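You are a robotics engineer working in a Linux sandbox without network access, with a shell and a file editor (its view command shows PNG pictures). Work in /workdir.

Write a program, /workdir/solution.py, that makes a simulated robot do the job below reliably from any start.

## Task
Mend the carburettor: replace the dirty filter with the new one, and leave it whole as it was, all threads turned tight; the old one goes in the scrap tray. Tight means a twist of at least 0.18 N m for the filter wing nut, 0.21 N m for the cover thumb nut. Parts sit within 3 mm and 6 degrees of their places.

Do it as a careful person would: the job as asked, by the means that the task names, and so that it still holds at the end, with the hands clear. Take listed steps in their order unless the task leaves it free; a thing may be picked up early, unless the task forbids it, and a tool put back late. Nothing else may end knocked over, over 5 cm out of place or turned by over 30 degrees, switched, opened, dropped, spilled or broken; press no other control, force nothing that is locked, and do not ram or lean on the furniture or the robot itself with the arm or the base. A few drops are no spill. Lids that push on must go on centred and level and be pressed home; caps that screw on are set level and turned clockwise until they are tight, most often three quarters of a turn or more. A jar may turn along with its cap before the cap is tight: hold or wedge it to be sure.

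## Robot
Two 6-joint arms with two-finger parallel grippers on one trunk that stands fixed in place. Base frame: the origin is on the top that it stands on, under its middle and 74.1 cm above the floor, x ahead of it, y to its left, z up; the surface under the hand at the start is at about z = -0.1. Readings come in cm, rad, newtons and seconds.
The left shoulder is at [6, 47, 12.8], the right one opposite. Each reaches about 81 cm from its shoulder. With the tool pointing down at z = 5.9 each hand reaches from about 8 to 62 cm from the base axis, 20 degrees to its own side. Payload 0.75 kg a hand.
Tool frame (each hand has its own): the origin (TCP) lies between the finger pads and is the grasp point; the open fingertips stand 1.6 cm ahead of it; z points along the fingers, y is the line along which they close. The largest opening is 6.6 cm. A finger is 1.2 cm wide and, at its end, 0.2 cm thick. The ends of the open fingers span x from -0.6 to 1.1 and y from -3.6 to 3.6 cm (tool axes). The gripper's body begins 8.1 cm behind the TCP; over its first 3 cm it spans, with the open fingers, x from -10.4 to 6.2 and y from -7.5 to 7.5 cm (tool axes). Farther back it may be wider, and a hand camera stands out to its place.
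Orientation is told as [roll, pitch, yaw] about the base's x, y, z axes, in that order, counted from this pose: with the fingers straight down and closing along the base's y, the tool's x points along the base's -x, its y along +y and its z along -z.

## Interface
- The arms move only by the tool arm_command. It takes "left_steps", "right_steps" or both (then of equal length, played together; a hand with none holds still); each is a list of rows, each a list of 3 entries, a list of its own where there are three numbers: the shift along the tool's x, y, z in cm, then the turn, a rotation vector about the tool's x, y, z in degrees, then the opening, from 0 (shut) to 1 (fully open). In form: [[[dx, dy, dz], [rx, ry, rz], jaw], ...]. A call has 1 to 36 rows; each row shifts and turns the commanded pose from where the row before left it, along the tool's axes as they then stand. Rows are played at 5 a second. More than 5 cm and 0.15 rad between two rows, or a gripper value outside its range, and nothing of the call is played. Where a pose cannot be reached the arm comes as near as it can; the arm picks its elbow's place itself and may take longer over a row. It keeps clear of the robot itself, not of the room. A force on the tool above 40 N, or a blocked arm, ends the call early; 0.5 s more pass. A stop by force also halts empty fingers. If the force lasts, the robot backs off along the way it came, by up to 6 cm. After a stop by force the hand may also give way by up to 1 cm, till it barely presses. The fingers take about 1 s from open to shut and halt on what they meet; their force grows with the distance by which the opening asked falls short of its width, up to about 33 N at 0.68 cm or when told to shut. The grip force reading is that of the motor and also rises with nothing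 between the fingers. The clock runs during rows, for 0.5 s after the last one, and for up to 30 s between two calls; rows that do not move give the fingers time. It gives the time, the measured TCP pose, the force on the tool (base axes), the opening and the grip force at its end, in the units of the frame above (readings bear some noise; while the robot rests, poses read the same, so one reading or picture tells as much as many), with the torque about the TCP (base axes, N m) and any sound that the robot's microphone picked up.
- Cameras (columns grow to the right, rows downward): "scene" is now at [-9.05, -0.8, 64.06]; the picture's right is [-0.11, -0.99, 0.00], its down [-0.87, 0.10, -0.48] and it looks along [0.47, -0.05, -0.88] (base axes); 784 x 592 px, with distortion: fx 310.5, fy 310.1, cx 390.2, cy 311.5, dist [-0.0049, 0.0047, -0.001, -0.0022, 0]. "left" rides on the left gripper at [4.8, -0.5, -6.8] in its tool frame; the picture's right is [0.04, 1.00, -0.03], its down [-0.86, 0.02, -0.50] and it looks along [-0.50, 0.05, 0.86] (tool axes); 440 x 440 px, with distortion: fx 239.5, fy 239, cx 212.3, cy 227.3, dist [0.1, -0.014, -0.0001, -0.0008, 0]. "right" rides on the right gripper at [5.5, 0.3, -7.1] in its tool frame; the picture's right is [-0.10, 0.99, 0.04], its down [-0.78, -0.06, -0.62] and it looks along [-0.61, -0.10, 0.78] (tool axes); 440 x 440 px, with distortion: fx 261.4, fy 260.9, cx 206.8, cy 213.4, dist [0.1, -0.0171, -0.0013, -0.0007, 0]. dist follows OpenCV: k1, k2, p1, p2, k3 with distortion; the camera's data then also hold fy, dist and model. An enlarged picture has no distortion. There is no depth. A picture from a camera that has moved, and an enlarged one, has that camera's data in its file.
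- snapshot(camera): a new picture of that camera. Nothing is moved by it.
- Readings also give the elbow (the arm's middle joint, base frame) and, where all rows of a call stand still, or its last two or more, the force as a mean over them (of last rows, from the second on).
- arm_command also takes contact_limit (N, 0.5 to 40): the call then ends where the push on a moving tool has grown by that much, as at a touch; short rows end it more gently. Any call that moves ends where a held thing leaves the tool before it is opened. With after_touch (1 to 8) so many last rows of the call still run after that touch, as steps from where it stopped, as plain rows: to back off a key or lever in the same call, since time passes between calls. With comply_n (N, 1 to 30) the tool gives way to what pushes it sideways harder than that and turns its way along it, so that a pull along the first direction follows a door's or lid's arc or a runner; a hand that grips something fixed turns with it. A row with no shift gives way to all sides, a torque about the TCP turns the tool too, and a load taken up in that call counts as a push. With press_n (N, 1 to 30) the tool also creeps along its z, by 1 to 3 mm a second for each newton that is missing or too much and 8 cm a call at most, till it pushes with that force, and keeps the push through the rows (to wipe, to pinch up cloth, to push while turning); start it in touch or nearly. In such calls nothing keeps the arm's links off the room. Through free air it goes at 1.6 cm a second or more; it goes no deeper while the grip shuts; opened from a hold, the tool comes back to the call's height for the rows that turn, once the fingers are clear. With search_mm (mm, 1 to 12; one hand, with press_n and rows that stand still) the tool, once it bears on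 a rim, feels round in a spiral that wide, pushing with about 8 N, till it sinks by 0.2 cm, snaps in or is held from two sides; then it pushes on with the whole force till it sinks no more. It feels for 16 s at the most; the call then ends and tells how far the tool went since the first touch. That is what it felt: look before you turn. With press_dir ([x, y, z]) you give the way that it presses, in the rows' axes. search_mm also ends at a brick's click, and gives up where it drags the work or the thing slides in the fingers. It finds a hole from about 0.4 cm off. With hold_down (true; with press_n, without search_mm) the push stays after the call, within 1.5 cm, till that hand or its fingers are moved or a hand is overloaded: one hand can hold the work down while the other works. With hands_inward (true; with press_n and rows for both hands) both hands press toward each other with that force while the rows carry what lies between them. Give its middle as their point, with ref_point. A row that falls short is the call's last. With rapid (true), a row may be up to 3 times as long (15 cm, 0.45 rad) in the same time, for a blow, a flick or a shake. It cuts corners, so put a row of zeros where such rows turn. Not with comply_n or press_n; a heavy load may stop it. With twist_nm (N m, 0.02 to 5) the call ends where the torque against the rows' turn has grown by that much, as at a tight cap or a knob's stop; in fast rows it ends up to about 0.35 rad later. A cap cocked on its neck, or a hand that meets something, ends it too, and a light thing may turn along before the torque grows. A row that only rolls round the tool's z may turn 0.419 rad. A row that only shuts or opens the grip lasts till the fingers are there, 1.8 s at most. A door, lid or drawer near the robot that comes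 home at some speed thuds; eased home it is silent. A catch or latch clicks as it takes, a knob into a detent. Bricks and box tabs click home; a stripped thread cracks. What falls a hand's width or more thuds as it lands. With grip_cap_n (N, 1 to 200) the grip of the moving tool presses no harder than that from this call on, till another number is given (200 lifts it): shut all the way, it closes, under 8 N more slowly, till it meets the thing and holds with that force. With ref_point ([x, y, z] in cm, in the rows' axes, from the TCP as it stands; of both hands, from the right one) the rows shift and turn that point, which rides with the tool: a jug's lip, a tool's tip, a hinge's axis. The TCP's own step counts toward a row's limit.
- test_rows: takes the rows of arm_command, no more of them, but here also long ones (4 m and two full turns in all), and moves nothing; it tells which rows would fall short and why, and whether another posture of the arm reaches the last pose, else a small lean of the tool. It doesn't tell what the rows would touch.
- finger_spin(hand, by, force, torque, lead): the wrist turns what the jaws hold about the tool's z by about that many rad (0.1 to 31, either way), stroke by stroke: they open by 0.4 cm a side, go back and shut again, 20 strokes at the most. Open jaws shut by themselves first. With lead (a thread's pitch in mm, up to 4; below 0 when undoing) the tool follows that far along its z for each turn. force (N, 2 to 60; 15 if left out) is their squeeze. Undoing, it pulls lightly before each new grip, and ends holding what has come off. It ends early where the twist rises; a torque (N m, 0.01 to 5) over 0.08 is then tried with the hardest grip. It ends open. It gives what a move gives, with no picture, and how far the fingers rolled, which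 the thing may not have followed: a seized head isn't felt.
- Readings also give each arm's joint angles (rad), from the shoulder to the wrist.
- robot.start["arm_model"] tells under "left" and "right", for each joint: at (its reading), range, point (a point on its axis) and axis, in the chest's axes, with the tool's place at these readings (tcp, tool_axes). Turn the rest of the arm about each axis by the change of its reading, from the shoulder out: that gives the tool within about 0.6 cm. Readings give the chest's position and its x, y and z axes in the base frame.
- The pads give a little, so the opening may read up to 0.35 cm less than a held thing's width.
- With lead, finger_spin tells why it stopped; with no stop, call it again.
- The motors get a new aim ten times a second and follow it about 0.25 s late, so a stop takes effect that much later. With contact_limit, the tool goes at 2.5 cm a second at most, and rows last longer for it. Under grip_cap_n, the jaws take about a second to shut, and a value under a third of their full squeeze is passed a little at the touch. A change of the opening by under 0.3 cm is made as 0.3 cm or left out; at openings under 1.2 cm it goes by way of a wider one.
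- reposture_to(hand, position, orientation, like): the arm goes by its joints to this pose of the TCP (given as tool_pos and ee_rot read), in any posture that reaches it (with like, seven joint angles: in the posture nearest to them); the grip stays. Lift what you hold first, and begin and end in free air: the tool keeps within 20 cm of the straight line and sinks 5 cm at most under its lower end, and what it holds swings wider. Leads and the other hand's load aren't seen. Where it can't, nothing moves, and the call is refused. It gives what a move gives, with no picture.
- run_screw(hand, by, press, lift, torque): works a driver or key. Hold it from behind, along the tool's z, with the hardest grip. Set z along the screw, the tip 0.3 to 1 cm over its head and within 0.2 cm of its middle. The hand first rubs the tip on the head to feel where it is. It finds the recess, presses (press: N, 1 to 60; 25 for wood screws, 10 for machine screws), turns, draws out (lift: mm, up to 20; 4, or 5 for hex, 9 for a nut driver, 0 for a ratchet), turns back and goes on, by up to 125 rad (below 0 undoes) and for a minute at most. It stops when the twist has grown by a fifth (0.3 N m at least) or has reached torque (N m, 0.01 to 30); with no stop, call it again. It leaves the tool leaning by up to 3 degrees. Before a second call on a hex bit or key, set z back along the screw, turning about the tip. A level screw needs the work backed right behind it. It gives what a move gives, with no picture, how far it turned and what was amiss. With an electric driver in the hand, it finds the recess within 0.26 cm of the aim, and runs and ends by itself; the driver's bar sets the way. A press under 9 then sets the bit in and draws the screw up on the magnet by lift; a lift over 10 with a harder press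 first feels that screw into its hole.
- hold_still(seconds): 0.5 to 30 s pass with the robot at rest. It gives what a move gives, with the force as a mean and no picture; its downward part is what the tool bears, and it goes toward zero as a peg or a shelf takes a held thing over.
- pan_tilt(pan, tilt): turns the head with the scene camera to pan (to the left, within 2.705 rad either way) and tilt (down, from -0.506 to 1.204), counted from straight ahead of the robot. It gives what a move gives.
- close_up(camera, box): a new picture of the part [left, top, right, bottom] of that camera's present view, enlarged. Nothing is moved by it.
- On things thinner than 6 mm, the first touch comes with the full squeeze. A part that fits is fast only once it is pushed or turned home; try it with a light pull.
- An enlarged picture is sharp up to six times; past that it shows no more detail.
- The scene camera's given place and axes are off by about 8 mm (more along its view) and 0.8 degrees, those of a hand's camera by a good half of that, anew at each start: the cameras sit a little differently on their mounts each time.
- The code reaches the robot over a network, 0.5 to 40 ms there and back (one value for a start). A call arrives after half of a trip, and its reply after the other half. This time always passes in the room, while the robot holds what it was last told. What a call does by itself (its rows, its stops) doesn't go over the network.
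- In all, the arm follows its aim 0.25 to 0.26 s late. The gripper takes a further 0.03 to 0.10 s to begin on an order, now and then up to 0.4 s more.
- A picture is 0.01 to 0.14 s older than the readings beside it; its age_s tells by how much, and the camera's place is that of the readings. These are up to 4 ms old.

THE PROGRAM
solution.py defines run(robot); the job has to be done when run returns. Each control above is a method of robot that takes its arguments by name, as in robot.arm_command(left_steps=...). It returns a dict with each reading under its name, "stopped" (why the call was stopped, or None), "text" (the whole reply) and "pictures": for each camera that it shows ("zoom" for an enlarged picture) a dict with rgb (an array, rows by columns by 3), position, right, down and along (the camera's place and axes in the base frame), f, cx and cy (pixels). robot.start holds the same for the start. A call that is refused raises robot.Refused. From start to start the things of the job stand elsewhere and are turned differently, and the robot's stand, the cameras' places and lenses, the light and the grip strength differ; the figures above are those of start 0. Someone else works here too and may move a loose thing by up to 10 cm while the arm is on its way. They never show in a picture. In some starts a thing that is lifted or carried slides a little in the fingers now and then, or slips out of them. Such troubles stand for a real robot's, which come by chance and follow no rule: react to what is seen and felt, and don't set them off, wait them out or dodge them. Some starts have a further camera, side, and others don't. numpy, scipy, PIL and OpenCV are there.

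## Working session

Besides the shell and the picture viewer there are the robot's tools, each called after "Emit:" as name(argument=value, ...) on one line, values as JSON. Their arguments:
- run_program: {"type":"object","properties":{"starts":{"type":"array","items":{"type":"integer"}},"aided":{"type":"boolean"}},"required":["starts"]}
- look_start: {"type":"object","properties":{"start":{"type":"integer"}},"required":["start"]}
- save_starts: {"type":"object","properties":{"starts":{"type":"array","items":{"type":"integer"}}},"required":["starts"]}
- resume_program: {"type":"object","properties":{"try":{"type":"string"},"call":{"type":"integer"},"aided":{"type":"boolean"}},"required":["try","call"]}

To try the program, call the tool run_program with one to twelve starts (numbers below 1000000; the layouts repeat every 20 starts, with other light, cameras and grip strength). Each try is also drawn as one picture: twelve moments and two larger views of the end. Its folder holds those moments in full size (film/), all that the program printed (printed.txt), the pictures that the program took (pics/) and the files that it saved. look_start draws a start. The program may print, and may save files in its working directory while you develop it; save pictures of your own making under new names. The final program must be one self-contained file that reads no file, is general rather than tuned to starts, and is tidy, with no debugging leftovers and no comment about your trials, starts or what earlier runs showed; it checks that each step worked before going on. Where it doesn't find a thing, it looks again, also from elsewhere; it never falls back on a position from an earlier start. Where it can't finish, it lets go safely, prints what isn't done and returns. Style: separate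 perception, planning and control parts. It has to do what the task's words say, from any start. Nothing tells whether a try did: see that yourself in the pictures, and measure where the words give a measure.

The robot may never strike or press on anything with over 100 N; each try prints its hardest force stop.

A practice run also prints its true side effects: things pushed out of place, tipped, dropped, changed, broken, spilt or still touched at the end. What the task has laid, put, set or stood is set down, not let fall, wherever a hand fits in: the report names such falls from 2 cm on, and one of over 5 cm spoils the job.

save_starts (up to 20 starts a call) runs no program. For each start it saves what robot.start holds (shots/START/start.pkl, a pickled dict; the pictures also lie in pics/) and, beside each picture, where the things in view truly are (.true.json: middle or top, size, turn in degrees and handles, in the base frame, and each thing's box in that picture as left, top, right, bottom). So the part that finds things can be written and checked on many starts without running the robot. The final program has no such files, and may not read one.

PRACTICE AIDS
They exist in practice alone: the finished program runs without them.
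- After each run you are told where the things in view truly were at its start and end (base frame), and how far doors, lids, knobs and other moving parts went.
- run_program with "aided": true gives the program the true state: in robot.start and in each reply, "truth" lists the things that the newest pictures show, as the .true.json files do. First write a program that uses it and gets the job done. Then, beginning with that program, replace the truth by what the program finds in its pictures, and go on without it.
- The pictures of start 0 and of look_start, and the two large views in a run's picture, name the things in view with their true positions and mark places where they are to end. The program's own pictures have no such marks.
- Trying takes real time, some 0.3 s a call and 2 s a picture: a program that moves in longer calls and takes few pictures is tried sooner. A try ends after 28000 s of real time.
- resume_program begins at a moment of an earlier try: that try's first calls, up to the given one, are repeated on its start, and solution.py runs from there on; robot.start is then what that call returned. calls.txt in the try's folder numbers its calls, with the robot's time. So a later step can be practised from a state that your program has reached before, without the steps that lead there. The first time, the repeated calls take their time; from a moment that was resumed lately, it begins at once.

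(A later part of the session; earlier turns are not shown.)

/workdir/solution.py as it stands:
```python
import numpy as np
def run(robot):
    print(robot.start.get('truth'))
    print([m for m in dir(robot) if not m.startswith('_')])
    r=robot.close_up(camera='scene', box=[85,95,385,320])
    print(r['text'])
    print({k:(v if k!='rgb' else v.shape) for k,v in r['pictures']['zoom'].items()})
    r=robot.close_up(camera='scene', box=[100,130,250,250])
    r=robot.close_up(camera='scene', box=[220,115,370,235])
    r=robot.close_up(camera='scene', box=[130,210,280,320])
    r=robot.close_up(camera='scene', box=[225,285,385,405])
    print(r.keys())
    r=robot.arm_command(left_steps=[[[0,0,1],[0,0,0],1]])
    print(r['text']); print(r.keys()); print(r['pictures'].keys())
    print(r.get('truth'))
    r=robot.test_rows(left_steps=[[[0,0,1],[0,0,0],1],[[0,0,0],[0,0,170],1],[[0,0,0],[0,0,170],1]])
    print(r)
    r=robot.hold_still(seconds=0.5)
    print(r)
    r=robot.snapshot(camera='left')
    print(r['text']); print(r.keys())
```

Emit:
run_program(starts=[13], aided=true)

```text
start 13: the program ran to its end; ended at 2 s after 9 calls; force stops 0; side effects: none; picture: runs/002_start13/film.png
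truly, at the start (base frame, cm): new filter middle [26.7, -5.1, 2.7], turned 150.0 degrees; filter cover middle [22.2, 8.0, 13.2], turned -93.0 degrees; cover thumb nut middle [22.2, 8.0, 18.7], turned 76.0 degrees; scrap tray top [12.9, -23.5, 0.2], turned -104.0 degrees; scrap tray middle [12.9, -23.5, 1.4], turned -104.0 degrees; leaflet middle [50.3, 10.4, 13.0], turned -82.0 degrees
truly, at the end (base frame, cm): new filter middle [26.7, -5.1, 2.7], turned 150.0 degrees; filter cover middle [22.2, 8.0, 13.2], turned -93.0 degrees; cover thumb nut middle [22.2, 8.0, 18.7], turned 76.0 degrees; scrap tray top [12.9, -23.5, 0.2], turned -104.0 degrees; scrap tray middle [12.9, -23.5, 1.4], turned -104.0 degrees; leaflet middle [50.3, 10.4, 13.0], turned -82.0 degrees
.8\nleft_tool_pos: [30.13, 46.98, 32.82]\nleft_ee_rot: [0.0, 0.019, -0.005]\nleft_ft_force: [4.6, -0.4, 4.3]\nleft_mean force: [4.56, -0.55, 4.34]\nleft_moment: [0.07, 0.12, 0.06]\nleft_finger_gap: 6.59\nleft_grip_force: 0.0\nleft_joint angles: [0.002, -0.323, 0.0, 1.567, 0.0, 1.918, -0.005]\nleft_elbow: [2.11, 47.0, 43.1]\nright_tool_pos: [25.59, -13.36, 34.24]\nright_ee_rot: [-0.017, 0.007, 0.005]\nright_ft_force: [0.2, -0.3, -0.5]\nright_mean force: [0.22, -0.25, -0.01]\nright_moment: [0.02, -0.04, 0.04]\nright_finger_gap: 6.59\nright_grip_force: 0.1\nright_joint angles: [1.044, 0.225, 0.0, 0.878, -0.002, 2.056, 1.037]\nright_elbow: [12.3, -36.19, 40.7]\nchest position: [-0.01, -0.01, 12.8]\nchest axes: [[1.0, 0.0, 0.0], [0.0, 1.0, 0.0], [0.0, 0.0, 1.0]]\nhead pan, tilt: [-0.19, 0.997]', 'clock': 1.8, 'left_tool_pos': [30.13, 46.98, 32.82], 'left_ee_rot': [0.0, 0.019, -0.005], 'left_ft_force': [4.6, -0.4, 4.3], 'left_mean force': [4.56, -0.55, 4.34], 'left_moment': [0.07, 0.12, 0.06], 'left_finger_gap':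 6.59, 'left_grip_force': 0.0, 'left_joint angles': [0.002, -0.323, 0.0, 1.567, 0.0, 1.918, -0.005], 'left_elbow': [2.11, 47.0, 43.1], 'right_tool_pos': [25.59, -13.36, 34.24], 'right_ee_rot': [-0.017, 0.007, 0.005], 'right_ft_force': [0.2, -0.3, -0.5], 'right_mean force': [0.22, -0.25, -0.01], 'right_moment': [0.02, -0.04, 0.04], 'right_finger_gap': 6.59, 'right_grip_force': 0.1, 'right_joint angles': [1.044, 0.225, 0.0, 0.878, -0.002, 2.056, 1.037], 'right_elbow': [12.3, -36.19, 40.7], 'chest position': [-0.01, -0.01, 12.8], 'chest axes': [[1.0, 0.0, 0.0], [0.0, 1.0, 0.0], [0.0, 0.0, 1.0]], 'head pan, tilt': [-0.19, 0.997], 'truth': [{'name': 'new filter', 'centre': [26.7, -5.1, 2.7], 'size': [5.6, 5.6, 5.8], 'yaw': 150.0, 'tilt': 0, 'foot_top_z': [-0.2, 5.6]}, {'name': 'filter cover', 'centre': [22.2, 8.0, 13.2], 'size': [8.6, 8.6, 9.2], 'yaw': -93.0, 'tilt': 0, 'foot_top_z': [8.6, 17.8]}, {'name': 'cover thumb nut', 'centre': [22.2, 8.0, 18.7], 'size': [3.2, 3.2, 1.6], 'yaw': 76.0, 'tilt': 0, 'foot_top_z': [17.9, 19.5]}, {'name': 'scrap tray', 'top': [12.9, -23.5, 0.2], 'size': [12.0, 10.0], 'yaw': -104.0}, {'name': 'scrap tray', 'centre': [12.9, -23.5, 1.4], 'size': [13.0, 11.0, 3.2], 'yaw': -104.0, 'tilt': 0, 'foot_top_z': [-0.2, 3.0]}, {'name': 'leaflet', 'centre': [50.3, 10.4, 13.0], 'size': [42.0, 19.3, 26.5], 'yaw': -82.0, 'tilt': 0, 'foot_top_z': [-0.2, 26.3]}], 'pictures': {}}
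taken
dict_keys(['stopped', 'text', 'taken', 'truth', 'pictures'])
```

```bash
cd /workdir; ls -R runs | head -40; cut -c1-900 runs/002_start13/printed.txt; cat runs/002_start13/calls.txt; cat runs/002_start13/pics/*zoom.json | head -c 1500
```

```text
runs:
002_start13

runs/002_start13:
calls.txt
film
film.png
pics
printed.txt
solution.py

runs/002_start13/film:
00_0s.png
01_0s.png
02_0s.png
03_0s.png
04_0s.png
05_0s.png
06_2s.png
07_2s.png
08_2s.png
09_2s.png
10_2s.png
11_2s.png

runs/002_start13/pics:
000_left.json
000_left.png
000_right.json
000_right.png
000_scene.json
000_scene.png
001_zoom.json
001_zoom.png
002_zoom.json
002_zoom.png
003_zoom.json
003_zoom.png
004_zoom.json
004_zoom.png
[{'name': 'new filter', 'centre': [26.7, -5.1, 2.7], 'size': [5.6, 5.6, 5.8], 'yaw': 150.0, 'tilt': 0, 'foot_top_z': [-0.2, 5.6]}, {'name': 'filter cover', 'centre': [22.2, 8.0, 13.2], 'size': [8.6, 8.6, 9.2], 'yaw': -93.0, 'tilt': 0, 'foot_top_z': [8.6, 17.8]}, {'name': 'cover thumb nut', 'centre': [22.2, 8.0, 18.7], 'size': [3.2, 3.2, 1.6], 'yaw': 76.0, 'tilt': 0, 'foot_top_z': [17.9, 19.5]}, {'name': 'scrap tray', 'top': [12.9, -23.5, 0.2], 'size': [12.0, 10.0], 'yaw': -104.0}, {'name': 'scrap tray', 'centre': [12.9, -23.5, 1.4], 'size': [13.0, 11.0, 3.2], 'yaw': -104.0, 'tilt': 0, 'foot_top_z': [-0.2, 3.0]}, {'name': 'leaflet', 'centre': [50.3, 10.4, 13.0], 'size': [42.0, 19.3, 26.5], 'yaw': -82.0, 'tilt': 0, 'foot_top_z': [-0.2, 26.3]}]
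['Refused', 'start']
2.58 times; it has an f, cx and cy of its own
{'position': array([-8.59, -1.43, 64.62]), 'right': array([-0.1892, -0.9819,  0.    ]), 'down': array([-0.8249,  0.1589, -0.5425]), 'along': array([ 0.5327, -0.1026, -0.8401]), 'f': 1014.4, 'cx': 753.1, 'cy': 546.2, 'age_s': 0.132, 'rgb': (591, 784, 3)}
dict_keys(['stopped', 'text', '4.89 times; it has an f, cx and cy of its own', 'truth', 'pictures'])
clock: 0.8
left_tool_pos: [30.13, 46.98, 32.84]
left_ee_rot: [0.0, 0.019, -0.005]
left_ft_force: [4.6, -1.1, 4.5]
left_moment: [0.05, 0.06, 0.03]
left_finger_gap: 6.59
left_grip_force: 0.1
left_joint angles: [0.002, -0.323, 0.0, 1.566, 0.0, 1.918, -0.005]
left_elbow: [2.11, 47.0, 43.1]
right_tool_pos: [25.59, -13.36, 34.24]
right_ee_rot: [-0.017, 0.007, 0.005]
right_ft_force: [-0.2, -0.3, -1.1]
right_moment: [0.08, 0.01, 0.03]
right_finger_gap: 6.59
right_grip_force: 0.0
right_joint angles: [1.044, 0.225, 0.0, 0.878, -0.002, 2.056, 1.037]
right_elbow: [12.3, -36.19, 40.7]
left joints allow a turn about the tool's z of: [2.967, -2.967]
chest position: [-0.01, -0.01, 12.8]
chest axes: [[1.0, 0.0, 0.0], [0.0, 1.0, 0.0], [0.0, 0.0, 1.0]]
head pan, tilt: [-0.19, 0.997]
dict_keys(['stopped', 'text', 'clock', 'left_tool_pos', 'left_ee_rot', 'left_ft_force', 'left_moment', 'left_finger_gap', 'left_grip_force', 'left_joint angles', 'left_elbow', 'right_tool_pos', 'right_ee_rot', 'right_ft_force', 'right_moment', 'right_finger_gap', 'right_grip_force', 'right_joint angles', 'right_elbow', "left joints allow a turn about the tool's z of", 'chest position', 'chest axes', 'head pan, tilt', 'truth', 'pictures'])
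dict_keys([])
[{'name': 'new filter', 'centre': [26.7, -5.1, 2.7], 'size': [5.6, 5.6, 5.8], 'yaw': 150.0, 'tilt': 0, 'foot_top_z': [-0.2, 5.6]}, {'name': 'filter cover', 'centre': [22.2, 8.0, 13.2], 'size': [8.6, 8.6, 9.2], 'yaw': -93.0, 'tilt': 0, 'foot_top_z': [8.6, 17.8]}, {'name': 'cover thumb nut', 'centre': [22.2, 8.0, 18.7], 'size': [3.2, 3.2, 1.6], 'yaw': 76.0, 'tilt': 0, 'foot_top_z': [17.9, 19.5]}, {'name': 'scrap tray', 'top': [12.9, -23.5, 0.2], 'size': [12.0, 10.0], 'yaw': -104.0}, {'name': 'scrap tray', 'centre': [12.9, -23.5, 1.4], 'size': [13.0, 11.0, 3.2], 'yaw': -104.0, 'tilt': 0, 'foot_top_z': [-0.2, 3.0]}, {'name': 'leaflet', 'centre': [50.3, 10.4, 13.0], 'size': [42.0, 19.3, 26.5], 'yaw': -82.0, 'tilt': 0, 'foot_top_z': [-0.2, 26.3]}]
{'stopped': None, 'text': 'left hand would fall short: row 3 (row 3: joint 6 at its end (1 is at the shoulder); short by 0.2 cm and 2.88 rad; another posture of the arm reaches the last pose)', 'left hand would fall short': 'row 3 (row 3: joint 6 at its end (1 is at the shoulder); short by 0.2 cm and 2.88 rad; another posture of the arm reaches the last pose)', 'truth': [{'name': 'new filter', 'centre': [26.7, -5.1, 2.7], 'size': [5.6, 5.6, 5.8], 'yaw': 150.0, 'tilt': 0, 'foot_top_z': [-0.2, 5.6]}, {'name': 'filter cover', 'centre': [22.2, 8.0, 13.2], 'size': [8.6, 8.6, 9.2], 'yaw': -93.0, 'tilt': 0, 'foot_top_z': [8.6, 17.8]}, {'name': 'cover thumb nut', 'centre': [22.2, 8.0, 18.7], 'size': [3.2, 3.2, 1.6], 'yaw': 76.0, 'tilt': 0, 'foot_top_z': [17.9, 19.5]}, {'name': 'scrap tray', 'top': [12.9, -23.5, 0.2], 'size': [12.0, 10.0], 'yaw': -104.0}, {'name': 'scrap tray', 'centre': [12.9, -
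{'stopped': None, 'text': 'clock: 1.8\nleft_tool_pos: [30.13, 46.98, 32.82]\nleft_ee_rot: [0.0, 0.019, -0.005]\nleft_ft_force: [4.6, -0.4, 4.3]\nleft_mean force: [4.56, -0.55, 4.34]\nleft_moment: [0.07, 0.12, 0.06]\nleft_finger_gap: 6.59\nleft_grip_force: 0.0\nleft_joint angles: [0.002, -0.323, 0.0, 1.567, 0.0, 1.918, -0.005]\nleft_elbow: [2.11, 47.0, 43.1]\nright_tool_pos: [25.59, -13.36, 34.24]\nright_ee_rot: [-0.017, 0.007, 0.005]\nright_ft_force: [0.2, -0.3, -0.5]\nright_mean force: [0.22, -0.25, -0.01]\nright_moment: [0.02, -0.04, 0.04]\nright_finger_gap: 6.59\nright_grip_force: 0.1\nright_joint angles: [1.044, 0.225, 0.0, 0.878, -0.002, 2.056, 1.037]\nright_elbow: [12.3, -36.19, 40.7]\nchest position: [-0.01, -0.01, 12.8]\nchest axes: [[1.0, 0.0, 0.0], [0.0, 1.0, 0.0], [0.0, 0.0, 1.0]]\nhead pan, tilt: [-0.19, 0.997]', 'clock': 1.8, 'left_tool_pos': [30.13, 46.98, 32.82], 'left_ee_
taken
dict_keys(['stopped', 'text', 'taken', 'truth', 'pictures'])
1 0.0 s close_up
2 0.1 s close_up
3 0.1 s close_up
4 0.1 s close_up
5 0.1 s close_up
6 0.8 s arm_command
7 0.8 s test_rows
8 1.8 s hold_still
9 1.8 s snapshot
{"position": [-8.59, -1.43, 64.62], "right": [-0.1892, -0.9819, 0.0], "down": [-0.8249, 0.1589, -0.5425], "along": [0.5327, -0.1026, -0.8401], "f": 1014.4, "cx": 753.1, "cy": 546.2, "age_s": 0.132}{"position": [-8.59, -1.43, 64.62], "right": [-0.1892, -0.9819, 0.0], "down": [-0.8249, 0.159, -0.5425], "along": [0.5327, -0.1026, -0.8401], "f": 1899.8, "cx": 1357.4, "cy": 847.6, "age_s": 0.119}{"position": [-8.59, -1.43, 64.62], "right": [-0.1892, -0.9819, 0.0], "down": [-0.8249, 0.159, -0.5425], "along": [0.5327, -0.1027, -0.8401], "f": 1910.7, "cx": 774.7, "cy": 920.9, "age_s": 0.139}{"position": [-8.59, -1.43, 64.62], "right": [-0.1892, -0.9819, 0.0], "down": [-0.8249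, 0.159, -0.5425], "along": [0.5327, -0.1027, -0.8401], "f": 2032.2, "cx": 1265.2, "cy": 494.3, "age_s": 0.125}{"position": [-8.59, -1.43, 64.62], "right": [-0.1892, -0.9819, 0.0], "down": [-0.8249, 0.159, -0.5425], "along": [0.5327, -0.1027, -0.8401], "f": 1925.1, "cx": 726.4, "cy": 90.8, "age_s": 0.112}
```

View /workdir/runs/002_start13/pics/001_zoom.png

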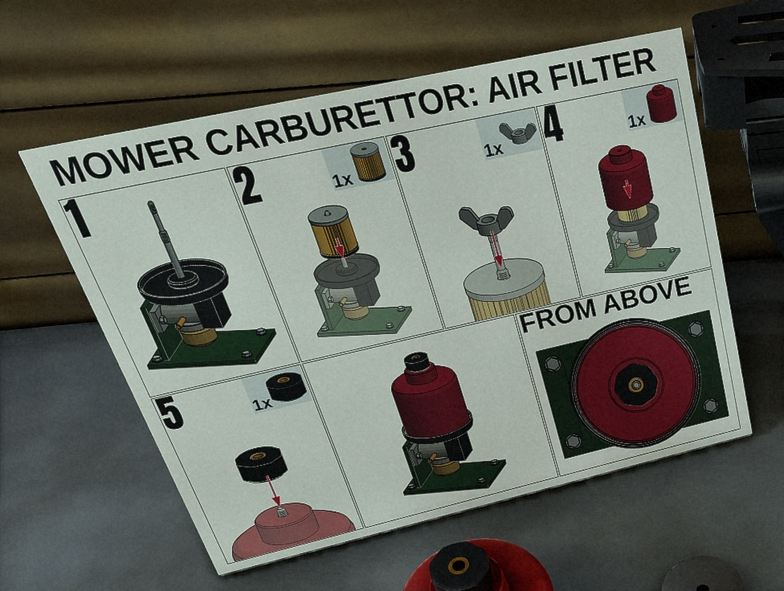

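View /workdir/runs/002_start13/pics/002_zoom.png

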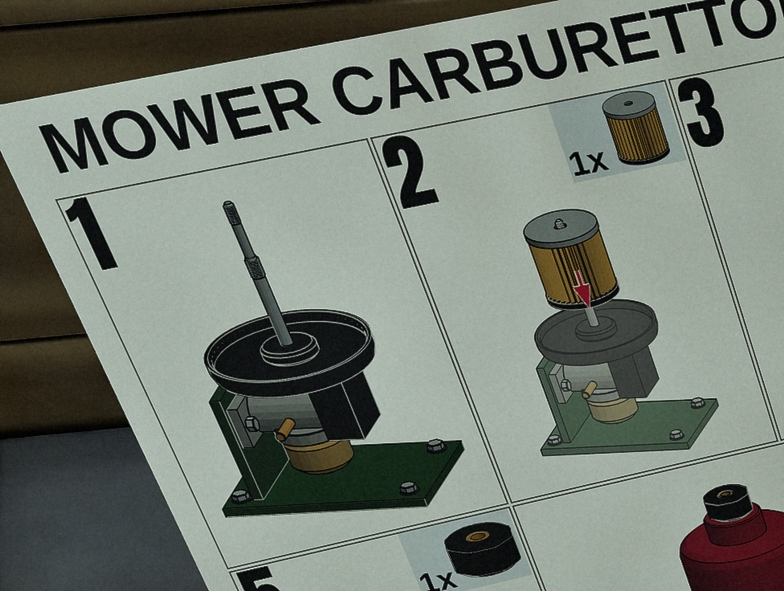

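View /workdir/runs/002_start13/pics/003_zoom.png

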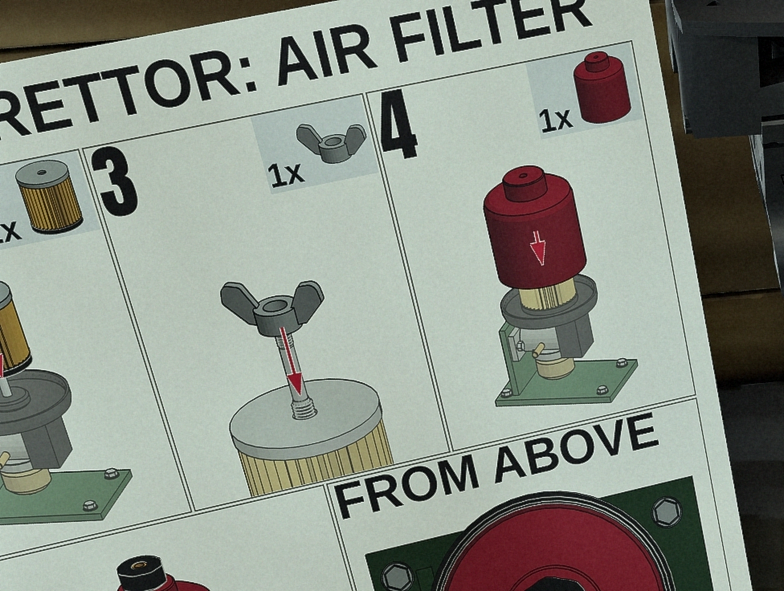

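View /workdir/runs/002_start13/pics/004_zoom.png

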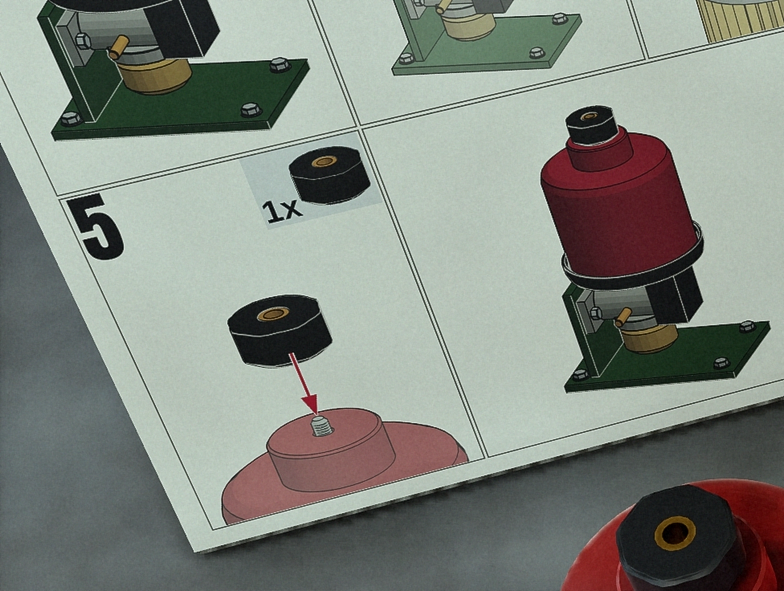

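View /workdir/runs/002_start13/pics/005_zoom.png

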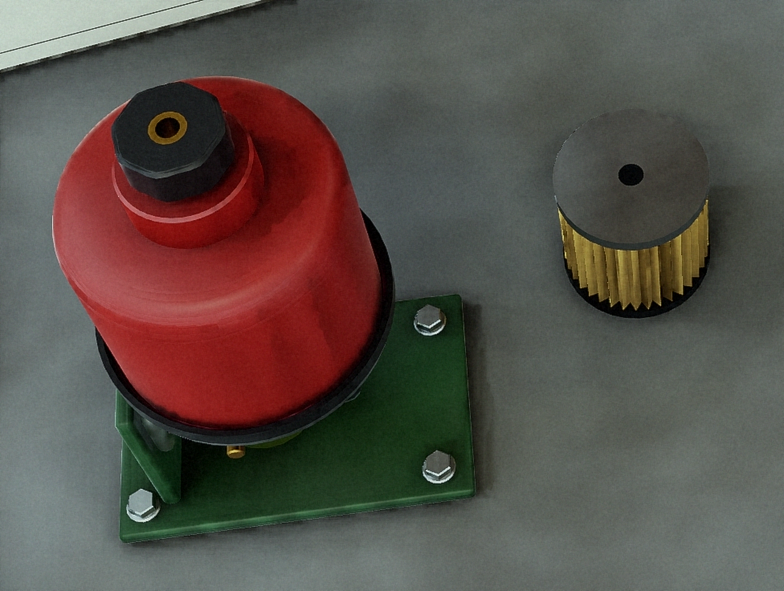

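Emit:
save_starts(starts=[20,21,22,23,24,25,26,27,28,29,30,31,32,33,34,35,36,37,38,39])

```text
shots/20: start.pkl, pics/000_scene.true.json, pics/000_right.true.json, pics/000_left.true.json
shots/21: start.pkl, pics/000_scene.true.json, pics/000_right.true.json, pics/000_left.true.json
shots/22: start.pkl, pics/000_scene.true.json, pics/000_right.true.json, pics/000_left.true.json
shots/23: start.pkl, pics/000_scene.true.json, pics/000_right.true.json, pics/000_left.true.json, pics/000_side.true.json
shots/24: start.pkl, pics/000_scene.true.json, pics/000_right.true.json, pics/000_left.true.json
shots/25: start.pkl, pics/000_scene.true.json, pics/000_right.true.json, pics/000_left.true.json, pics/000_side.true.json
shots/26: start.pkl, pics/000_scene.true.json, pics/000_right.true.json, pics/000_left.true.json
shots/27: start.pkl, pics/000_scene.true.json, pics/000_right.true.json, pics/000_left.true.json
shots/28: start.pkl, pics/000_scene.true.json, pics/000_right.true.json, pics/000_left.true.json, pics/000_side.true.json
shots/29: start.pkl, pics/000_scene.true.json, pics/000_right.true.json, pics/000_left.true.json, pics/000_side.true.json
shots/30: start.pkl, pics/000_scene.true.json, pics/000_right.true.json, pics/000_left.true.json
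shots/31: start.pkl, pics/000_scene.true.json, pics/000_right.true.json, pics/000_left.true.json
shots/32: start.pkl, pics/000_scene.true.json, pics/000_right.true.json, pics/000_left.true.json, pics/000_side.true.json
shots/33: start.pkl, pics/000_scene.true.json, pics/000_right.true.json, pics/000_left.true.json, pics/000_side.true.json
shots/34: start.pkl, pics/000_scene.true.json, pics/000_right.true.json, pics/000_left.true.json, pics/000_side.true.json
shots/35: start.pkl, pics/000_scene.true.json, pics/000_right.true.json, pics/000_left.true.json
shots/36: start.pkl, pics/000_scene.true.json, pics/000_right.true.json, pics/000_left.true.json
shots/37: start.pkl, pics/000_scene.true.json, pics/000_right.true.json, pics/000_left.true.json, pics/000_side.true.json
shots/38: start.pkl, pics/000_scene.true.json, pics/000_right.true.json, pics/000_left.true.json
shots/39: start.pkl, pics/000_scene.true.json, pics/000_right.true.json, pics/000_left.true.json
```

```bash
cd /workdir; python3 -c "
import pickle,json
import numpy as np
for s in range(20):
  for k in (s,s+20):
    t=json.load(open(f'shots/{k}/pics/000_scene.true.json'))
    o={th['name']:th for th in t['things'] if 'centre' in th}
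    def f(n):
        if n not in o: return 'none'
        c=np.array(o[n]['centre']); return f'{c} y{o[n][\"yaw\"]:.0f} t{o[n][\"tilt\"]} L{np.hypot(c[0]-6,c[1]-47):.0f} R{np.hypot(c[0]-6,c[1]+47):.0f}'
    print(k,'|',f('filter cover'),'|',f('new filter'),'|',f('scrap tray'), set(o)-{'filter cover','new filter','scrap tray','leaflet','cover thumb nut'} or '')
"
mkdir -p dev; cat > dev/base0.py <<'EOF'
import numpy as np, pickle
from scipy.spatial.transform import Rotation as Rot
R0=np.diag([-1.,1,-1])
def pose_of(r,h):
    return np.array(r[h+'_tool_pos'],float), Rot.from_euler('xyz',r[h+'_ee_rot']).as_matrix()@R0
class Arm:
    def __init__(s,robot,h):
        s.robot=robot; s.h=h; s.r=robot.start; s.p,s.R=pose_of(s.r,h); s.cp,s.cR=s.p.copy(),s.R.copy(); s.jaw=1.0 if s.r[h+'_grip_force']<3 else 0.0
    def upd(s,r,tag=''):
        s.r=r; s.p,s.R=pose_of(r,s.h)
        e=np.degrees(Rot.from_matrix(s.R@s.cR.T).as_rotvec())
        print(f"{tag:8s} t={r['clock']:.1f} cmd={np.round(s.cp,2)} err={np.round(s.p-s.cp,2)} rot={np.round(e,2)} F={r[s.h+'_ft_force']} M={r[s.h+'_moment']} gap={r[s.h+'_finger_gap']} gf={r[s.h+'_grip_force']} {r['stopped'] or ''}")
    def move(s,p,R=None,jaw=None,step=3.,tag='',still=0,**kw):
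        p=np.array(p,float); R=s.cR if R is None else R
        if jaw is not None: s.jaw=jaw
        rv=Rot.from_matrix(s.cR.T@R).as_rotvec()
        n=int(max(1,np.ceil(np.linalg.norm(p-s.cp)/step),np.ceil(np.linalg.norm(rv)/0.14)))
        rows=[];Rk=s.cR
        for i in range(n):
            rows.append([(Rk.T@(p-s.cp)/n).tolist(),np.degrees(rv/n).tolist(),s.jaw]); Rk=Rk@Rot.from_rotvec(rv/n).as_matrix()
        rows+=[[[0,0,0],[0,0,0],s.jaw]]*still
        r=s.robot.arm_command(**{s.h+'_steps':rows},**kw)
        s.cp,s.cR=p,R; s.upd(r,tag); return r
def yawR(a): return Rot.from_euler('z',a,degrees=True).as_matrix()@R0
def truth(r,n):
    return [t for t in r['truth'] if t['name']==n and 'centre' in t][0]
EOF
cat dev/base0.py > solution.py; cat >> solution.py <<'EOF'
def run(robot):
    A=Arm(robot,'left'); log=[]
    def pic(tag):
        r=robot.close_up(camera='left',box=[0,0,440,440]) if tag.startswith('z') else robot.snapshot(camera='left')
        p=list(r['pictures'].values())[0]
        log.append(dict(tag=tag,p=A.p,R=A.R,q=A.r['left_joint angles'],gap=A.r['left_finger_gap'],pic=p))
    c=np.array(truth(robot.start,'cover thumb nut')['centre'])
    P=c+[0,0,6]
    A.move(P,yawR(0),tag='go'); pic('a')
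    for i in range(2): A.move(P,tag='zero')
    pic('a2')
    for d in ([3,0,0],[-3,0,0],[0,3,0],[0,-3,0],[0,0,3],[0,0,-2]):
        A.move(P+d,tag='away'); A.move(P,tag='back'); pic('b')
    for i in range(6): A.move(A.cp+[0.1,0,0],tag='x+.1')
    for i in range(6): A.move(A.cp+[-0.1,0,0],tag='x-.1')
    for i in range(6): A.move(A.cp+[0,0,0.1],tag='z+.1')
    A.move(P)
    for a in (-45,-90,-135,-180,-215,-135,-45,45,90,0):
        A.move(P,yawR(a),tag=f'yaw{a}'); pic(f'yaw{a}')
    for j in (0.75,0.5,0.25,0):
        A.move(P,jaw=j,tag='jaw'); pic(f'jaw{j}')
    pickle.dump(log,open('log.pkl','wb'))
EOF
```

```text
0 | [30.7  7.7 13.3] y-93 t0 L46 R60 | [17.5  2.   2.8] y49 t0 L46 R50 | [ 23.3 -22.6   1.5] y-91 t0 L72 R30 
20 | [30.7  7.7 13.3] y-93 t0 L46 R60 | [17.5  2.   2.8] y49 t0 L46 R50 | [ 23.3 -22.6   1.5] y-91 t0 L72 R30 
1 | [27.9 12.6 12.9] y-83 t0 L41 R63 | [32.  -2.8  2.4] y103 t0 L56 R51 | [ 25.8 -15.4   1.1] y-65 t0 L65 R37 
21 | [27.9 12.6 12.9] y-83 t0 L41 R63 | [32.  -2.8  2.4] y103 t0 L56 R51 | [ 25.8 -15.4   1.1] y-65 t0 L65 R37 
2 | [18.1  6.9 12.9] y-86 t0 L42 R55 | [29.7 -1.9  2.3] y-44 t0 L54 R51 | [ 21.4 -15.1   1. ] y180 t0 L64 R35 
22 | [18.1  6.9 12.9] y-86 t0 L42 R55 | [29.7 -1.9  2.3] y-44 t0 L54 R51 | [ 21.4 -15.1   1. ] y180 t0 L64 R35 
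3 | [30.2 13.1 12.7] y-85 t0 L42 R65 | [20.4  6.4  2.2] y52 t0 L43 R55 | [ 32.5 -11.8   0.9] y-171 t0 L64 R44 
23 | [30.2 13.1 12.7] y-85 t0 L42 R65 | [20.4  6.4  2.2] y52 t0 L43 R55 | none 
4 | [32.7 11.5 12.7] y-87 t0 L44 R64 | [33.1 -1.1  2.2] y-160 t0 L55 R53 | [ 25.2 -19.3   0.9] y-85 t0 L69 R34 
24 | [32.7 11.5 12.7] y-87 t0 L44 R64 | [33.1 -1.1  2.2] y-160 t0 L55 R53 | [ 25.2 -19.3   0.9] y-85 t0 L69 R34 
5 | [28.4  9.1 13.1] y-89 t0 L44 R60 | [30.7 -8.7  2.6] y88 t0 L61 R46 | [ 20.7 -21.4   1.3] y-95 t0 L70 R30 
25 | [28.4  9.1 13.1] y-89 t0 L44 R60 | [30.7 -8.7  2.6] y88 t0 L61 R46 | [ 20.7 -21.4   1.3] y-95 t0 L70 R30 
6 | [22.9 12.  12.9] y-89 t0 L39 R61 | [32.5 -6.6  2.4] y-30 t0 L60 R48 | [ 18.4 -17.    1.1] y-94 t0 L65 R32 
26 | [22.9 12.1 12.9] y-89 t0 L39 R61 | [32.5 -6.6  2.4] y-30 t0 L60 R48 | [ 18.4 -17.    1.1] y-94 t0 L65 R32 
7 | [29.1 12.2 12.6] y-83 t0 L42 R64 | [24.2  3.3  2.1] y-90 t0 L47 R53 | [ 27.5 -18.4   0.8] y-79 t0 L69 R36 
27 | [29.1 12.2 12.6] y-83 t0 L42 R64 | [24.2  3.3  2.1] y-90 t0 L47 R53 | [ 27.5 -18.4   0.8] y-79 t0 L69 R36 
8 | [29.7 -1.1 13.1] y-96 t0 L54 R52 | [ 37.3 -25.4   2.6] y-153 t0 L79 R38 | [ 18.4 -30.8   1.3] y-106 t0 L79 R20 
28 | [29.7 -1.1 13.1] y-96 t0 L54 R52 | [ 37.3 -25.4   2.6] y-153 t0 L79 R38 | [ 18.4 -30.8   1.3] y-106 t0 L79 R20 
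9 | [24.6 12.  13.2] y-93 t0 L40 R62 | [30.1 -7.1  2.7] y85 t0 L59 R47 | [ 15.8 -19.3   1.4] y-102 t0 L67 R29 
29 | [24.6 12.  13.2] y-93 t0 L40 R62 | [30.1 -7.1  2.7] y85 t0 L59 R47 | [ 15.8 -19.3   1.4] y-102 t0 L67 R29 
10 | [20.6  7.1 12.6] y-92 t0 L42 R56 | [31.   4.5  2.1] y163 t0 L49 R57 | [14.9 -8.4  0.8] y109 t0 L56 R40 
30 | [20.6  7.1 12.6] y-92 t0 L42 R56 | [31.   4.5  2.1] y163 t0 L49 R57 | [14.9 -8.4  0.8] y109 t0 L56 R40 
11 | [29.2 11.8 13.3] y-83 t0 L42 R63 | [18.1  7.8  2.8] y167 t0 L41 R56 | none 
31 | [29.2 11.8 13.3] y-83 t0 L42 R63 | [18.1  7.8  2.8] y167 t0 L41 R56 | [ 38.1 -11.5   1.5] y63 t0 L67 R48 
12 | [11.5  5.3 12.8] y-90 t0 L42 R53 | [ 3.  13.8  2.3] y-144 t0 L33 R61 | [  3.7 -25.    1. ] y-90 t0 L72 R22 
32 | [11.5  5.3 12.8] y-90 t0 L42 R53 | [ 3.  13.8  2.3] y-144 t0 L33 R61 | [  3.7 -25.    1. ] y-90 t0 L72 R22 
13 | [22.2  8.  13.2] y-93 t0 L42 R57 | [26.7 -5.1  2.7] y150 t0 L56 R47 | [ 12.9 -23.5   1.4] y-104 t0 L71 R24 
33 | [22.2  8.  13.2] y-93 t0 L42 R57 | [26.7 -5.2  2.7] y150 t0 L56 R47 | [ 12.9 -23.5   1.4] y-104 t0 L71 R24 
14 | [18.8 12.  12.6] y-88 t0 L37 R60 | [27.3 16.9  2.1] y-161 t0 L37 R67 | none 
34 | [18.8 12.  12.6] y-88 t0 L37 R60 | [27.3 16.9  2.1] y-161 t0 L37 R67 | none 
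15 | [31.4 12.7 13.1] y-87 t0 L43 R65 | [31.8 -5.3  2.6] y-74 t0 L58 R49 | [ 26.9 -16.8   1.3] y-101 t0 L67 R37 
35 | [31.4 12.7 13.1] y-87 t0 L43 R65 | [31.8 -5.3  2.6] y-74 t0 L58 R49 | [ 26.9 -16.8   1.3] y-101 t0 L67 R37 
16 | [29.1 10.8 12.7] y-94 t0 L43 R62 | [19.6  5.6  2.2] y162 t0 L44 R54 | [ 18.4 -19.5   0.9] y-100 t0 L68 R30 
36 | [29.1 10.8 12.7] y-94 t0 L43 R62 | [19.6  5.6  2.2] y162 t0 L44 R54 | [ 18.4 -19.5   0.9] y-100 t0 L68 R30 
17 | [21.4  1.9 13.3] y-92 t0 L48 R51 | [ 35.5 -17.2   2.8] y143 t0 L71 R42 | [ 13.5 -28.6   1.5] y-104 t0 L76 R20 
37 | [21.4  1.9 13.3] y-92 t0 L48 R51 | [ 35.5 -17.2   2.8] y143 t0 L71 R42 | [ 13.5 -28.6   1.5] y-104 t0 L76 R20 
18 | [32.1 12.5 12.7] y-87 t0 L43 R65 | [36.8  0.6  2.2] y41 t0 L56 R57 | [ 27.5 -17.9   0.9] y-93 t0 L68 R36 
38 | [32.1 12.5 12.7] y-87 t0 L43 R65 | [36.8  0.6  2.2] y41 t0 L56 R57 | [ 27.5 -17.9   0.9] y-93 t0 L68 R36 
19 | [24.   9.4 12.7] y-91 t0 L42 R59 | [19.4 -3.6  2.2] y98 t0 L52 R45 | [ 16.3 -22.4   0.9] y-105 t0 L70 R27 
39 | [24.   9.4 12.7] y-91 t0 L42 R59 | [19.4 -3.6  2.2] y98 t0 L52 R45 | [ 16.3 -22.4   0.9] y-105 t0 L70 R27 
```

Emit:
run_program(starts=[0], aided=true)

```text
start 0: the program ran to its end; ended at 51 s after 70 calls; force stops 0; side effects: none; picture: runs/004_start0/film.png
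truly, at the start (base frame, cm): new filter middle [17.5, 2.0, 2.8], turned 49.0 degrees; filter cover middle [30.7, 7.7, 13.3], turned -93.0 degrees; cover thumb nut middle [30.7, 7.7, 18.8], turned 178.0 degrees; scrap tray top [23.3, -22.6, 0.3], turned -91.0 degrees; leaflet middle [47.5, 7.2, 13.2], turned -96.0 degrees; scrap tray middle [23.3, -22.6, 1.5], turned -91.0 degrees
truly, at the end (base frame, cm): new filter middle [17.5, 2.0, 2.8], turned 49.0 degrees; filter cover middle [30.7, 7.7, 13.3], turned -93.0 degrees; cover thumb nut middle [30.7, 7.7, 18.8], turned 178.0 degrees; scrap tray top [23.3, -22.6, 0.3], turned -91.0 degrees; leaflet middle [47.5, 7.2, 13.2], turned -96.0 degrees; scrap tray middle [23.3, -22.6, 1.5], turned -91.0 degrees
.13  0.14 -0.45] rot=[0.63 0.4  0.17] F=[-2.3, 4.3, -4.8] M=[-0.07, -0.04, -0.1] gap=6.59 gf=0.1 
z+.1     t=24.0 cmd=[30.7  7.7 25.3] err=[ 0.13  0.14 -0.55] rot=[0.63 0.4  0.17] F=[-2.4, 4.1, -4.3] M=[-0.06, -0.02, -0.1] gap=6.59 gf=0.1 
z+.1     t=24.7 cmd=[30.7  7.7 25.4] err=[ 0.16  0.16 -0.51] rot=[0.63 0.4  0.17] F=[-2.7, 4.0, -4.7] M=[-0.06, -0.03, -0.06] gap=6.59 gf=0.0 
         t=25.4 cmd=[30.7  7.7 24.8] err=[ 0.25 -0.02 -0.07] rot=[0.11 0.11 0.17] F=[3.4, -5.0, 3.7] M=[0.11, 0.03, -0.03] gap=6.59 gf=0.0 
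yaw-45   t=27.1 cmd=[30.7  7.7 24.8] err=[ 0.2  -0.05 -0.19] rot=[0.08 0.24 0.6 ] F=[3.3, -5.9, 2.3] M=[0.13, 0.0, 0.11] gap=6.59 gf=0.0 
yaw-90   t=28.9 cmd=[30.7  7.7 24.8] err=[ 0.22 -0.04 -0.19] rot=[0.11 0.23 0.79] F=[4.2, -4.8, 2.2] M=[-0.09, 0.02, 0.08] gap=6.59 gf=0.0 
yaw-135  t=30.6 cmd=[30.7  7.7 24.8] err=[ 0.22 -0.03 -0.19] rot=[0.28 0.12 0.81] F=[3.3, -4.6, 1.8] M=[-0.09, 0.05, 0.07] gap=6.59 gf=0.1 
yaw-180  t=32.3 cmd=[30.7  7.7 24.8] err=[ 0.22 -0.04 -0.43] rot=[0.29 0.17 0.78] F=[3.7, -5.9, 2.2] M=[0.13, 0.01, 0.06] gap=6.59 gf=0.1 
yaw-215  t=33.8 cmd=[30.7  7.7 24.8] err=[ 0.19 -0.02 -0.43] rot=[0.32 0.26 0.7 ] F=[4.5, -7.1, 3.1] M=[0.09, -0.02, 0.1] gap=6.59 gf=0.1 
yaw-135  t=36.4 cmd=[30.7  7.7 24.8] err=[ 0.16  0.01 -0.6 ] rot=[ 0.49  0.48 -0.62] F=[1.1, -1.1, -0.5] M=[-0.09, -0.09, -0.11] gap=6.59 gf=0.1 
yaw-45   t=39.4 cmd=[30.7  7.7 24.8] err=[ 0.09  0.05 -0.42] rot=[ 0.57  0.57 -0.44] F=[-0.4, 0.5, -1.0] M=[0.15, 0.03, -0.07] gap=6.59 gf=0.1 
yaw45    t=42.3 cmd=[30.7  7.7 24.8] err=[ 0.21 -0.04 -0.58] rot=[ 0.41  0.4  -0.48] F=[2.2, -3.2, 0.0] M=[-0.04, -0.06, -0.08] gap=6.59 gf=0.0 
yaw90    t=44.0 cmd=[30.7  7.7 24.8] err=[ 0.23  0.02 -0.51] rot=[ 0.52  0.28 -0.33] F=[2.7, -3.5, -0.1] M=[-0.04, -0.09, -0.04] gap=6.59 gf=0.1 
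yaw0     t=47.1 cmd=[30.7  7.7 24.8] err=[ 0.21  0.01 -0.51] rot=[0.51 0.29 0.51] F=[2.4, -3.7, 0.6] M=[-0.03, -0.11, 0.12] gap=6.59 gf=0.0 
jaw      t=48.0 cmd=[30.7  7.7 24.8] err=[ 0.19  0.01 -0.51] rot=[0.51 0.4  0.28] F=[2.8, -3.8, 1.2] M=[-0.06, -0.14, 0.04] gap=5.0 gf=0.0 
jaw      t=48.9 cmd=[30.7  7.7 24.8] err=[ 0.15  0.01 -0.52] rot=[0.51 0.52 0.28] F=[0.8, -0.2, -1.7] M=[-0.05, -0.08, 0.1] gap=3.3 gf=0.1 
jaw      t=50.0 cmd=[30.7  7.7 24.8] err=[ 0.19  0.   -0.53] rot=[0.51 0.29 0.29] F=[4.5, -7.3, 2.4] M=[0.07, 0.08, 0.04] gap=1.6 gf=0.1 
jaw      t=51.0 cmd=[30.7  7.7 24.8] err=[ 0.17  0.   -0.52] rot=[0.51 0.29 0.29] F=[2.4, -3.8, 1.0] M=[-0.04, -0.13, 0.05] gap=0.0 gf=26.4
```

```bash
cd /workdir; head -32 runs/004_start0/printed.txt | cut -c1-130; cat > dev/mont.py <<'EOF'
import sys,cv2,numpy as np
def mont(ims,out,cols=4,size=None):
    if size is None: size=ims[0].shape[1]
    ims=[cv2.resize(i,(size,int(i.shape[0]*size/i.shape[1])),interpolation=cv2.INTER_AREA) for i in ims]
    h=max(i.shape[0] for i in ims); rows=(len(ims)+cols-1)//cols
    W=np.zeros((rows*h,min(cols,len(ims))*size,3),np.uint8)
    for k,i in enumerate(ims): W[(k//cols)*h:(k//cols)*h+i.shape[0],(k%cols)*size:(k%cols+1)*size]=i
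    cv2.imwrite(out,W)
if __name__=='__main__':
    import os
    ims=[]
    for f in sys.argv[4:]:
        i=cv2.imread(f); cv2.putText(i,os.path.basename(f)[:-4],(4,22),0,0.7,(0,255,255),2); ims.append(i)
    mont(ims,sys.argv[1],int(sys.argv[2]),int(sys.argv[3]))
EOF
ls runs/004_start0/pics | grep png | tr '\n' ' '; cd runs/004_start0/pics; python3 ../../../dev/mont.py /tmp/a.png 4 380 001_left.png 009_left.png 010_left.png 011_left.png 016_left.png 020_left.png 021_left.png 022_left.png
```

```text
go       t=1.4 cmd=[30.7  7.7 24.8] err=[-0.17 -0.16  0.19] rot=[-0.   -0.11 -0.17] F=[0.9, -2.0, 3.3] M=[0.08, 0.01, 0.08] gap=6.
zero     t=2.1 cmd=[30.7  7.7 24.8] err=[-0.1  -0.17  0.08] rot=[-0.11 -0.11 -0.11] F=[1.5, -2.4, 1.7] M=[0.06, -0.09, -0.01] gap=
zero     t=2.8 cmd=[30.7  7.7 24.8] err=[-0.1  -0.17  0.08] rot=[-0.11 -0.11 -0.11] F=[1.7, -3.0, 2.4] M=[0.08, -0.03, 0.01] gap=6
away     t=3.7 cmd=[33.7  7.7 24.8] err=[-0.28  0.   -0.04] rot=[0.11 0.11 0.29] F=[-6.8, 8.2, -4.1] M=[-0.04, -0.07, 0.11] gap=6.
back     t=4.6 cmd=[30.7  7.7 24.8] err=[ 0.3  -0.25 -0.64] rot=[ 0.69  0.4  -0.  ] F=[6.7, -9.4, 4.2] M=[0.08, 0.04, -0.08] gap=6
away     t=5.4 cmd=[27.7  7.7 24.8] err=[ 0.19 -0.26 -0.65] rot=[ 0.63  0.4  -0.17] F=[6.1, -8.9, 3.4] M=[0.07, 0.07, -0.12] gap=6
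back     t=6.1 cmd=[30.7  7.7 24.8] err=[-0.21  0.09 -0.09] rot=[0.11 0.11 0.4 ] F=[-4.2, 7.7, -4.8] M=[-0.12, 0.01, 0.05] gap=6.5
away     t=6.8 cmd=[30.7 10.7 24.8] err=[-0.11 -0.3  -0.5 ] rot=[0.51 0.29 0.29] F=[4.9, -8.6, 4.1] M=[0.07, 0.02, 0.09] gap=6.59 
back     t=7.5 cmd=[30.7  7.7 24.8] err=[-0.04  0.38  0.03] rot=[ 0.11  0.11 -0.  ] F=[-4.3, 7.3, -4.1] M=[0.0, -0.09, -0.09] gap=
away     t=8.2 cmd=[30.7  4.7 24.8] err=[-0.03  0.19  0.13] rot=[ 0.11  0.11 -0.  ] F=[-5.6, 9.2, -5.7] M=[-0.03, -0.02, -0.08] ga
back     t=9.0 cmd=[30.7  7.7 24.8] err=[-0.14 -0.45 -0.5 ] rot=[0.63 0.4  0.28] F=[5.3, -9.2, 4.4] M=[0.03, 0.05, 0.07] gap=6.59 
away     t=9.7 cmd=[30.7  7.7 27.8] err=[-0.38 -0.06 -0.03] rot=[0.   0.   0.17] F=[-6.2, 8.9, -5.6] M=[-0.02, -0.03, 0.03] gap=6.
back     t=10.4 cmd=[30.7  7.7 24.8] err=[-0.23 -0.33 -0.63] rot=[0.8  0.46 0.17] F=[5.9, -10.3, 3.9] M=[0.05, 0.01, 0.09] gap=6.5
away     t=11.1 cmd=[30.7  7.7 22.8] err=[-0.22 -0.3  -0.65] rot=[0.8  0.46 0.11] F=[5.8, -9.3, 4.0] M=[0.07, 0.05, 0.09] gap=6.59
back     t=11.8 cmd=[30.7  7.7 24.8] err=[-0.33 -0.08 -0.3 ] rot=[0.4  0.29 0.11] F=[-4.6, 5.5, -4.1] M=[-0.02, -0.02, 0.07] gap=6
x+.1     t=12.6 cmd=[30.8  7.7 24.8] err=[-0.34 -0.05 -0.05] rot=[0.17 0.23 0.11] F=[-5.5, 7.0, -5.1] M=[-0.07, -0.06, 0.06] gap=6
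x+.1     t=13.3 cmd=[30.9  7.7 24.8] err=[-0.36 -0.03  0.08] rot=[0.11 0.11 0.11] F=[-5.3, 7.0, -5.0] M=[-0.12, -0.05, 0.13] gap=6
x+.1     t=14.0 cmd=[31.   7.7 24.8] err=[-0.44 -0.02  0.09] rot=[0.11 0.11 0.11] F=[-7.1, 8.1, -4.7] M=[-0.06, -0.1, 0.08] gap=6.
x+.1     t=14.7 cmd=[31.1  7.7 24.8] err=[-0.34 -0.11  0.11] rot=[0.11 0.11 0.11] F=[-4.6, 6.1, -3.9] M=[-0.06, -0.03, 0.13] gap=6
x+.1     t=15.4 cmd=[31.2  7.7 24.8] err=[-0.34 -0.06  0.03] rot=[0.11 0.11 0.23] F=[-7.0, 8.1, -4.1] M=[-0.02, -0.02, 0.07] gap=6
x+.1     t=16.1 cmd=[31.3  7.7 24.8] err=[-0.32  0.03  0.05] rot=[0.11 0.11 0.23] F=[-5.0, 7.0, -3.1] M=[0.04, 0.04, 0.14] gap=6.5
x-.1     t=16.9 cmd=[31.2  7.7 24.8] err=[-0.22  0.04  0.05] rot=[0.11 0.11 0.23] F=[-5.5, 7.9, -4.9] M=[-0.04, -0.06, 0.08] gap=6
x-.1     t=17.6 cmd=[31.1  7.7 24.8] err=[-0.12  0.04  0.05] rot=[0.11 0.11 0.23] F=[-3.1, 4.5, -2.7] M=[0.0, -0.02, 0.04] gap=6.5
x-.1     t=18.3 cmd=[31.   7.7 24.8] err=[-0.02  0.04  0.04] rot=[0.11 0.11 0.23] F=[-0.6, -0.8, 1.0] M=[0.09, 0.03, 0.03] gap=6.5
x-.1     t=19.0 cmd=[30.9  7.7 24.8] err=[ 0.1   0.02 -0.06] rot=[0.11 0.11 0.23] F=[3.8, -4.8, 3.9] M=[0.09, 0.06, -0.04] gap=6.5
x-.1     t=19.7 cmd=[30.8  7.7 24.8] err=[ 0.21  0.03 -0.27] rot=[0.29 0.23 0.23] F=[4.8, -6.0, 3.7] M=[0.08, 0.01, -0.04] gap=6.5
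x-.1     t=20.4 cmd=[30.7  7.7 24.8] err=[ 0.24  0.02 -0.26] rot=[0.29 0.23 0.23] F=[3.8, -4.6, 2.5] M=[-0.04, -0.04, -0.07] gap=6
z+.1     t=21.1 cmd=[30.7  7.7 24.9] err=[ 0.19  0.04 -0.37] rot=[0.52 0.29 0.17] F=[-0.5, 3.0, -2.5] M=[-0.08, -0.08, -0.09] gap=
z+.1     t=21.9 cmd=[30.7  7.7 25. ] err=[ 0.19  0.04 -0.47] rot=[0.52 0.29 0.17] F=[-0.8, 3.4, -1.8] M=[-0.08, -0.08, -0.08] gap=
z+.1     t=22.6 cmd=[30.7  7.7 25.1] err=[ 0.15  0.11 -0.37] rot=[0.52 0.4  0.17] F=[-2.4, 5.0, -4.0] M=[-0.11, -0.04, -0.08] gap=
z+.1     t=23.3 cmd=[30.7  7.7 25.2] err=[ 0.13  0.14 -0.45] rot=[0.63 0.4  0.17] F=[-2.3, 4.3, -4.8] M=[-0.07, -0.04, -0.1] gap=6
z+.1     t=24.0 cmd=[30.7  7.7 25.3] err=[ 0.13  0.14 -0.55] rot=[0.63 0.4  0.17] F=[-2.4, 4.1, -4.3] M=[-0.06, -0.02, -0.1] gap=6
000_left.png 000_right.png 000_scene.png 002_left.png 005_left.png 008_left.png 012_left.png 015_left.png 018_left.png 022_left.png 025_left.png 049_left.png 051_left.png 053_left.png 056_left.png 058_left.png 060_left.png 063_left.png 065_left.png 067_left.png 070_left.png 072_left.png 074_left.png 076_left.png 078_left.png [ WARN:0@0.010] global loadsave.cpp:275 findDecoder imread_('001_left.png'): can't open/read file: check file path/integrity
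[ WARN:0@0.010] global loadsave.cpp:275 findDecoder imread_('009_left.png'): can't open/read file: check file path/integrity
[ WARN:0@0.010] global loadsave.cpp:275 findDecoder imread_('010_left.png'): can't open/read file: check file path/integrity
[ WARN:0@0.010] global loadsave.cpp:275 findDecoder imread_('011_left.png'): can't open/read file: check file path/integrity
[ WARN:0@0.010] global loadsave.cpp:275 findDecoder imread_('016_left.png'): can't open/read file: check file path/integrity
[ WARN:0@0.010] global loadsave.cpp:275 findDecoder imread_('020_left.png'): can't open/read file: check file path/integrity
[ WARN:0@0.010] global loadsave.cpp:275 findDecoder imread_('021_left.png'): can't open/read file: check file path/integrity
Traceback (most recent call last):
  File "/workdir/runs/004_start0/pics/../../../dev/mont.py", line 14, in <module>
    mont(ims,sys.argv[1],int(sys.argv[2]),int(sys.argv[3]))
    ~~~~^^^^^^^^^^^^^^^^^^^^^^^^^^^^^^^^^^^^^^^^^^^^^^^^^^^
  File "/workdir/runs/004_start0/pics/../../../dev/mont.py", line 4, in mont
    ims=[cv2.resize(i,(size,int(i.shape[0]*size/i.shape[1])),interpolation=cv2.INTER_AREA) for i in ims]
                                ^^^^^^^
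AttributeError: 'NoneType' object has no attribute 'shape'
```

View /tmp/a.png

```text
The path /tmp/a.png does not exist. Please provide a valid path.
```

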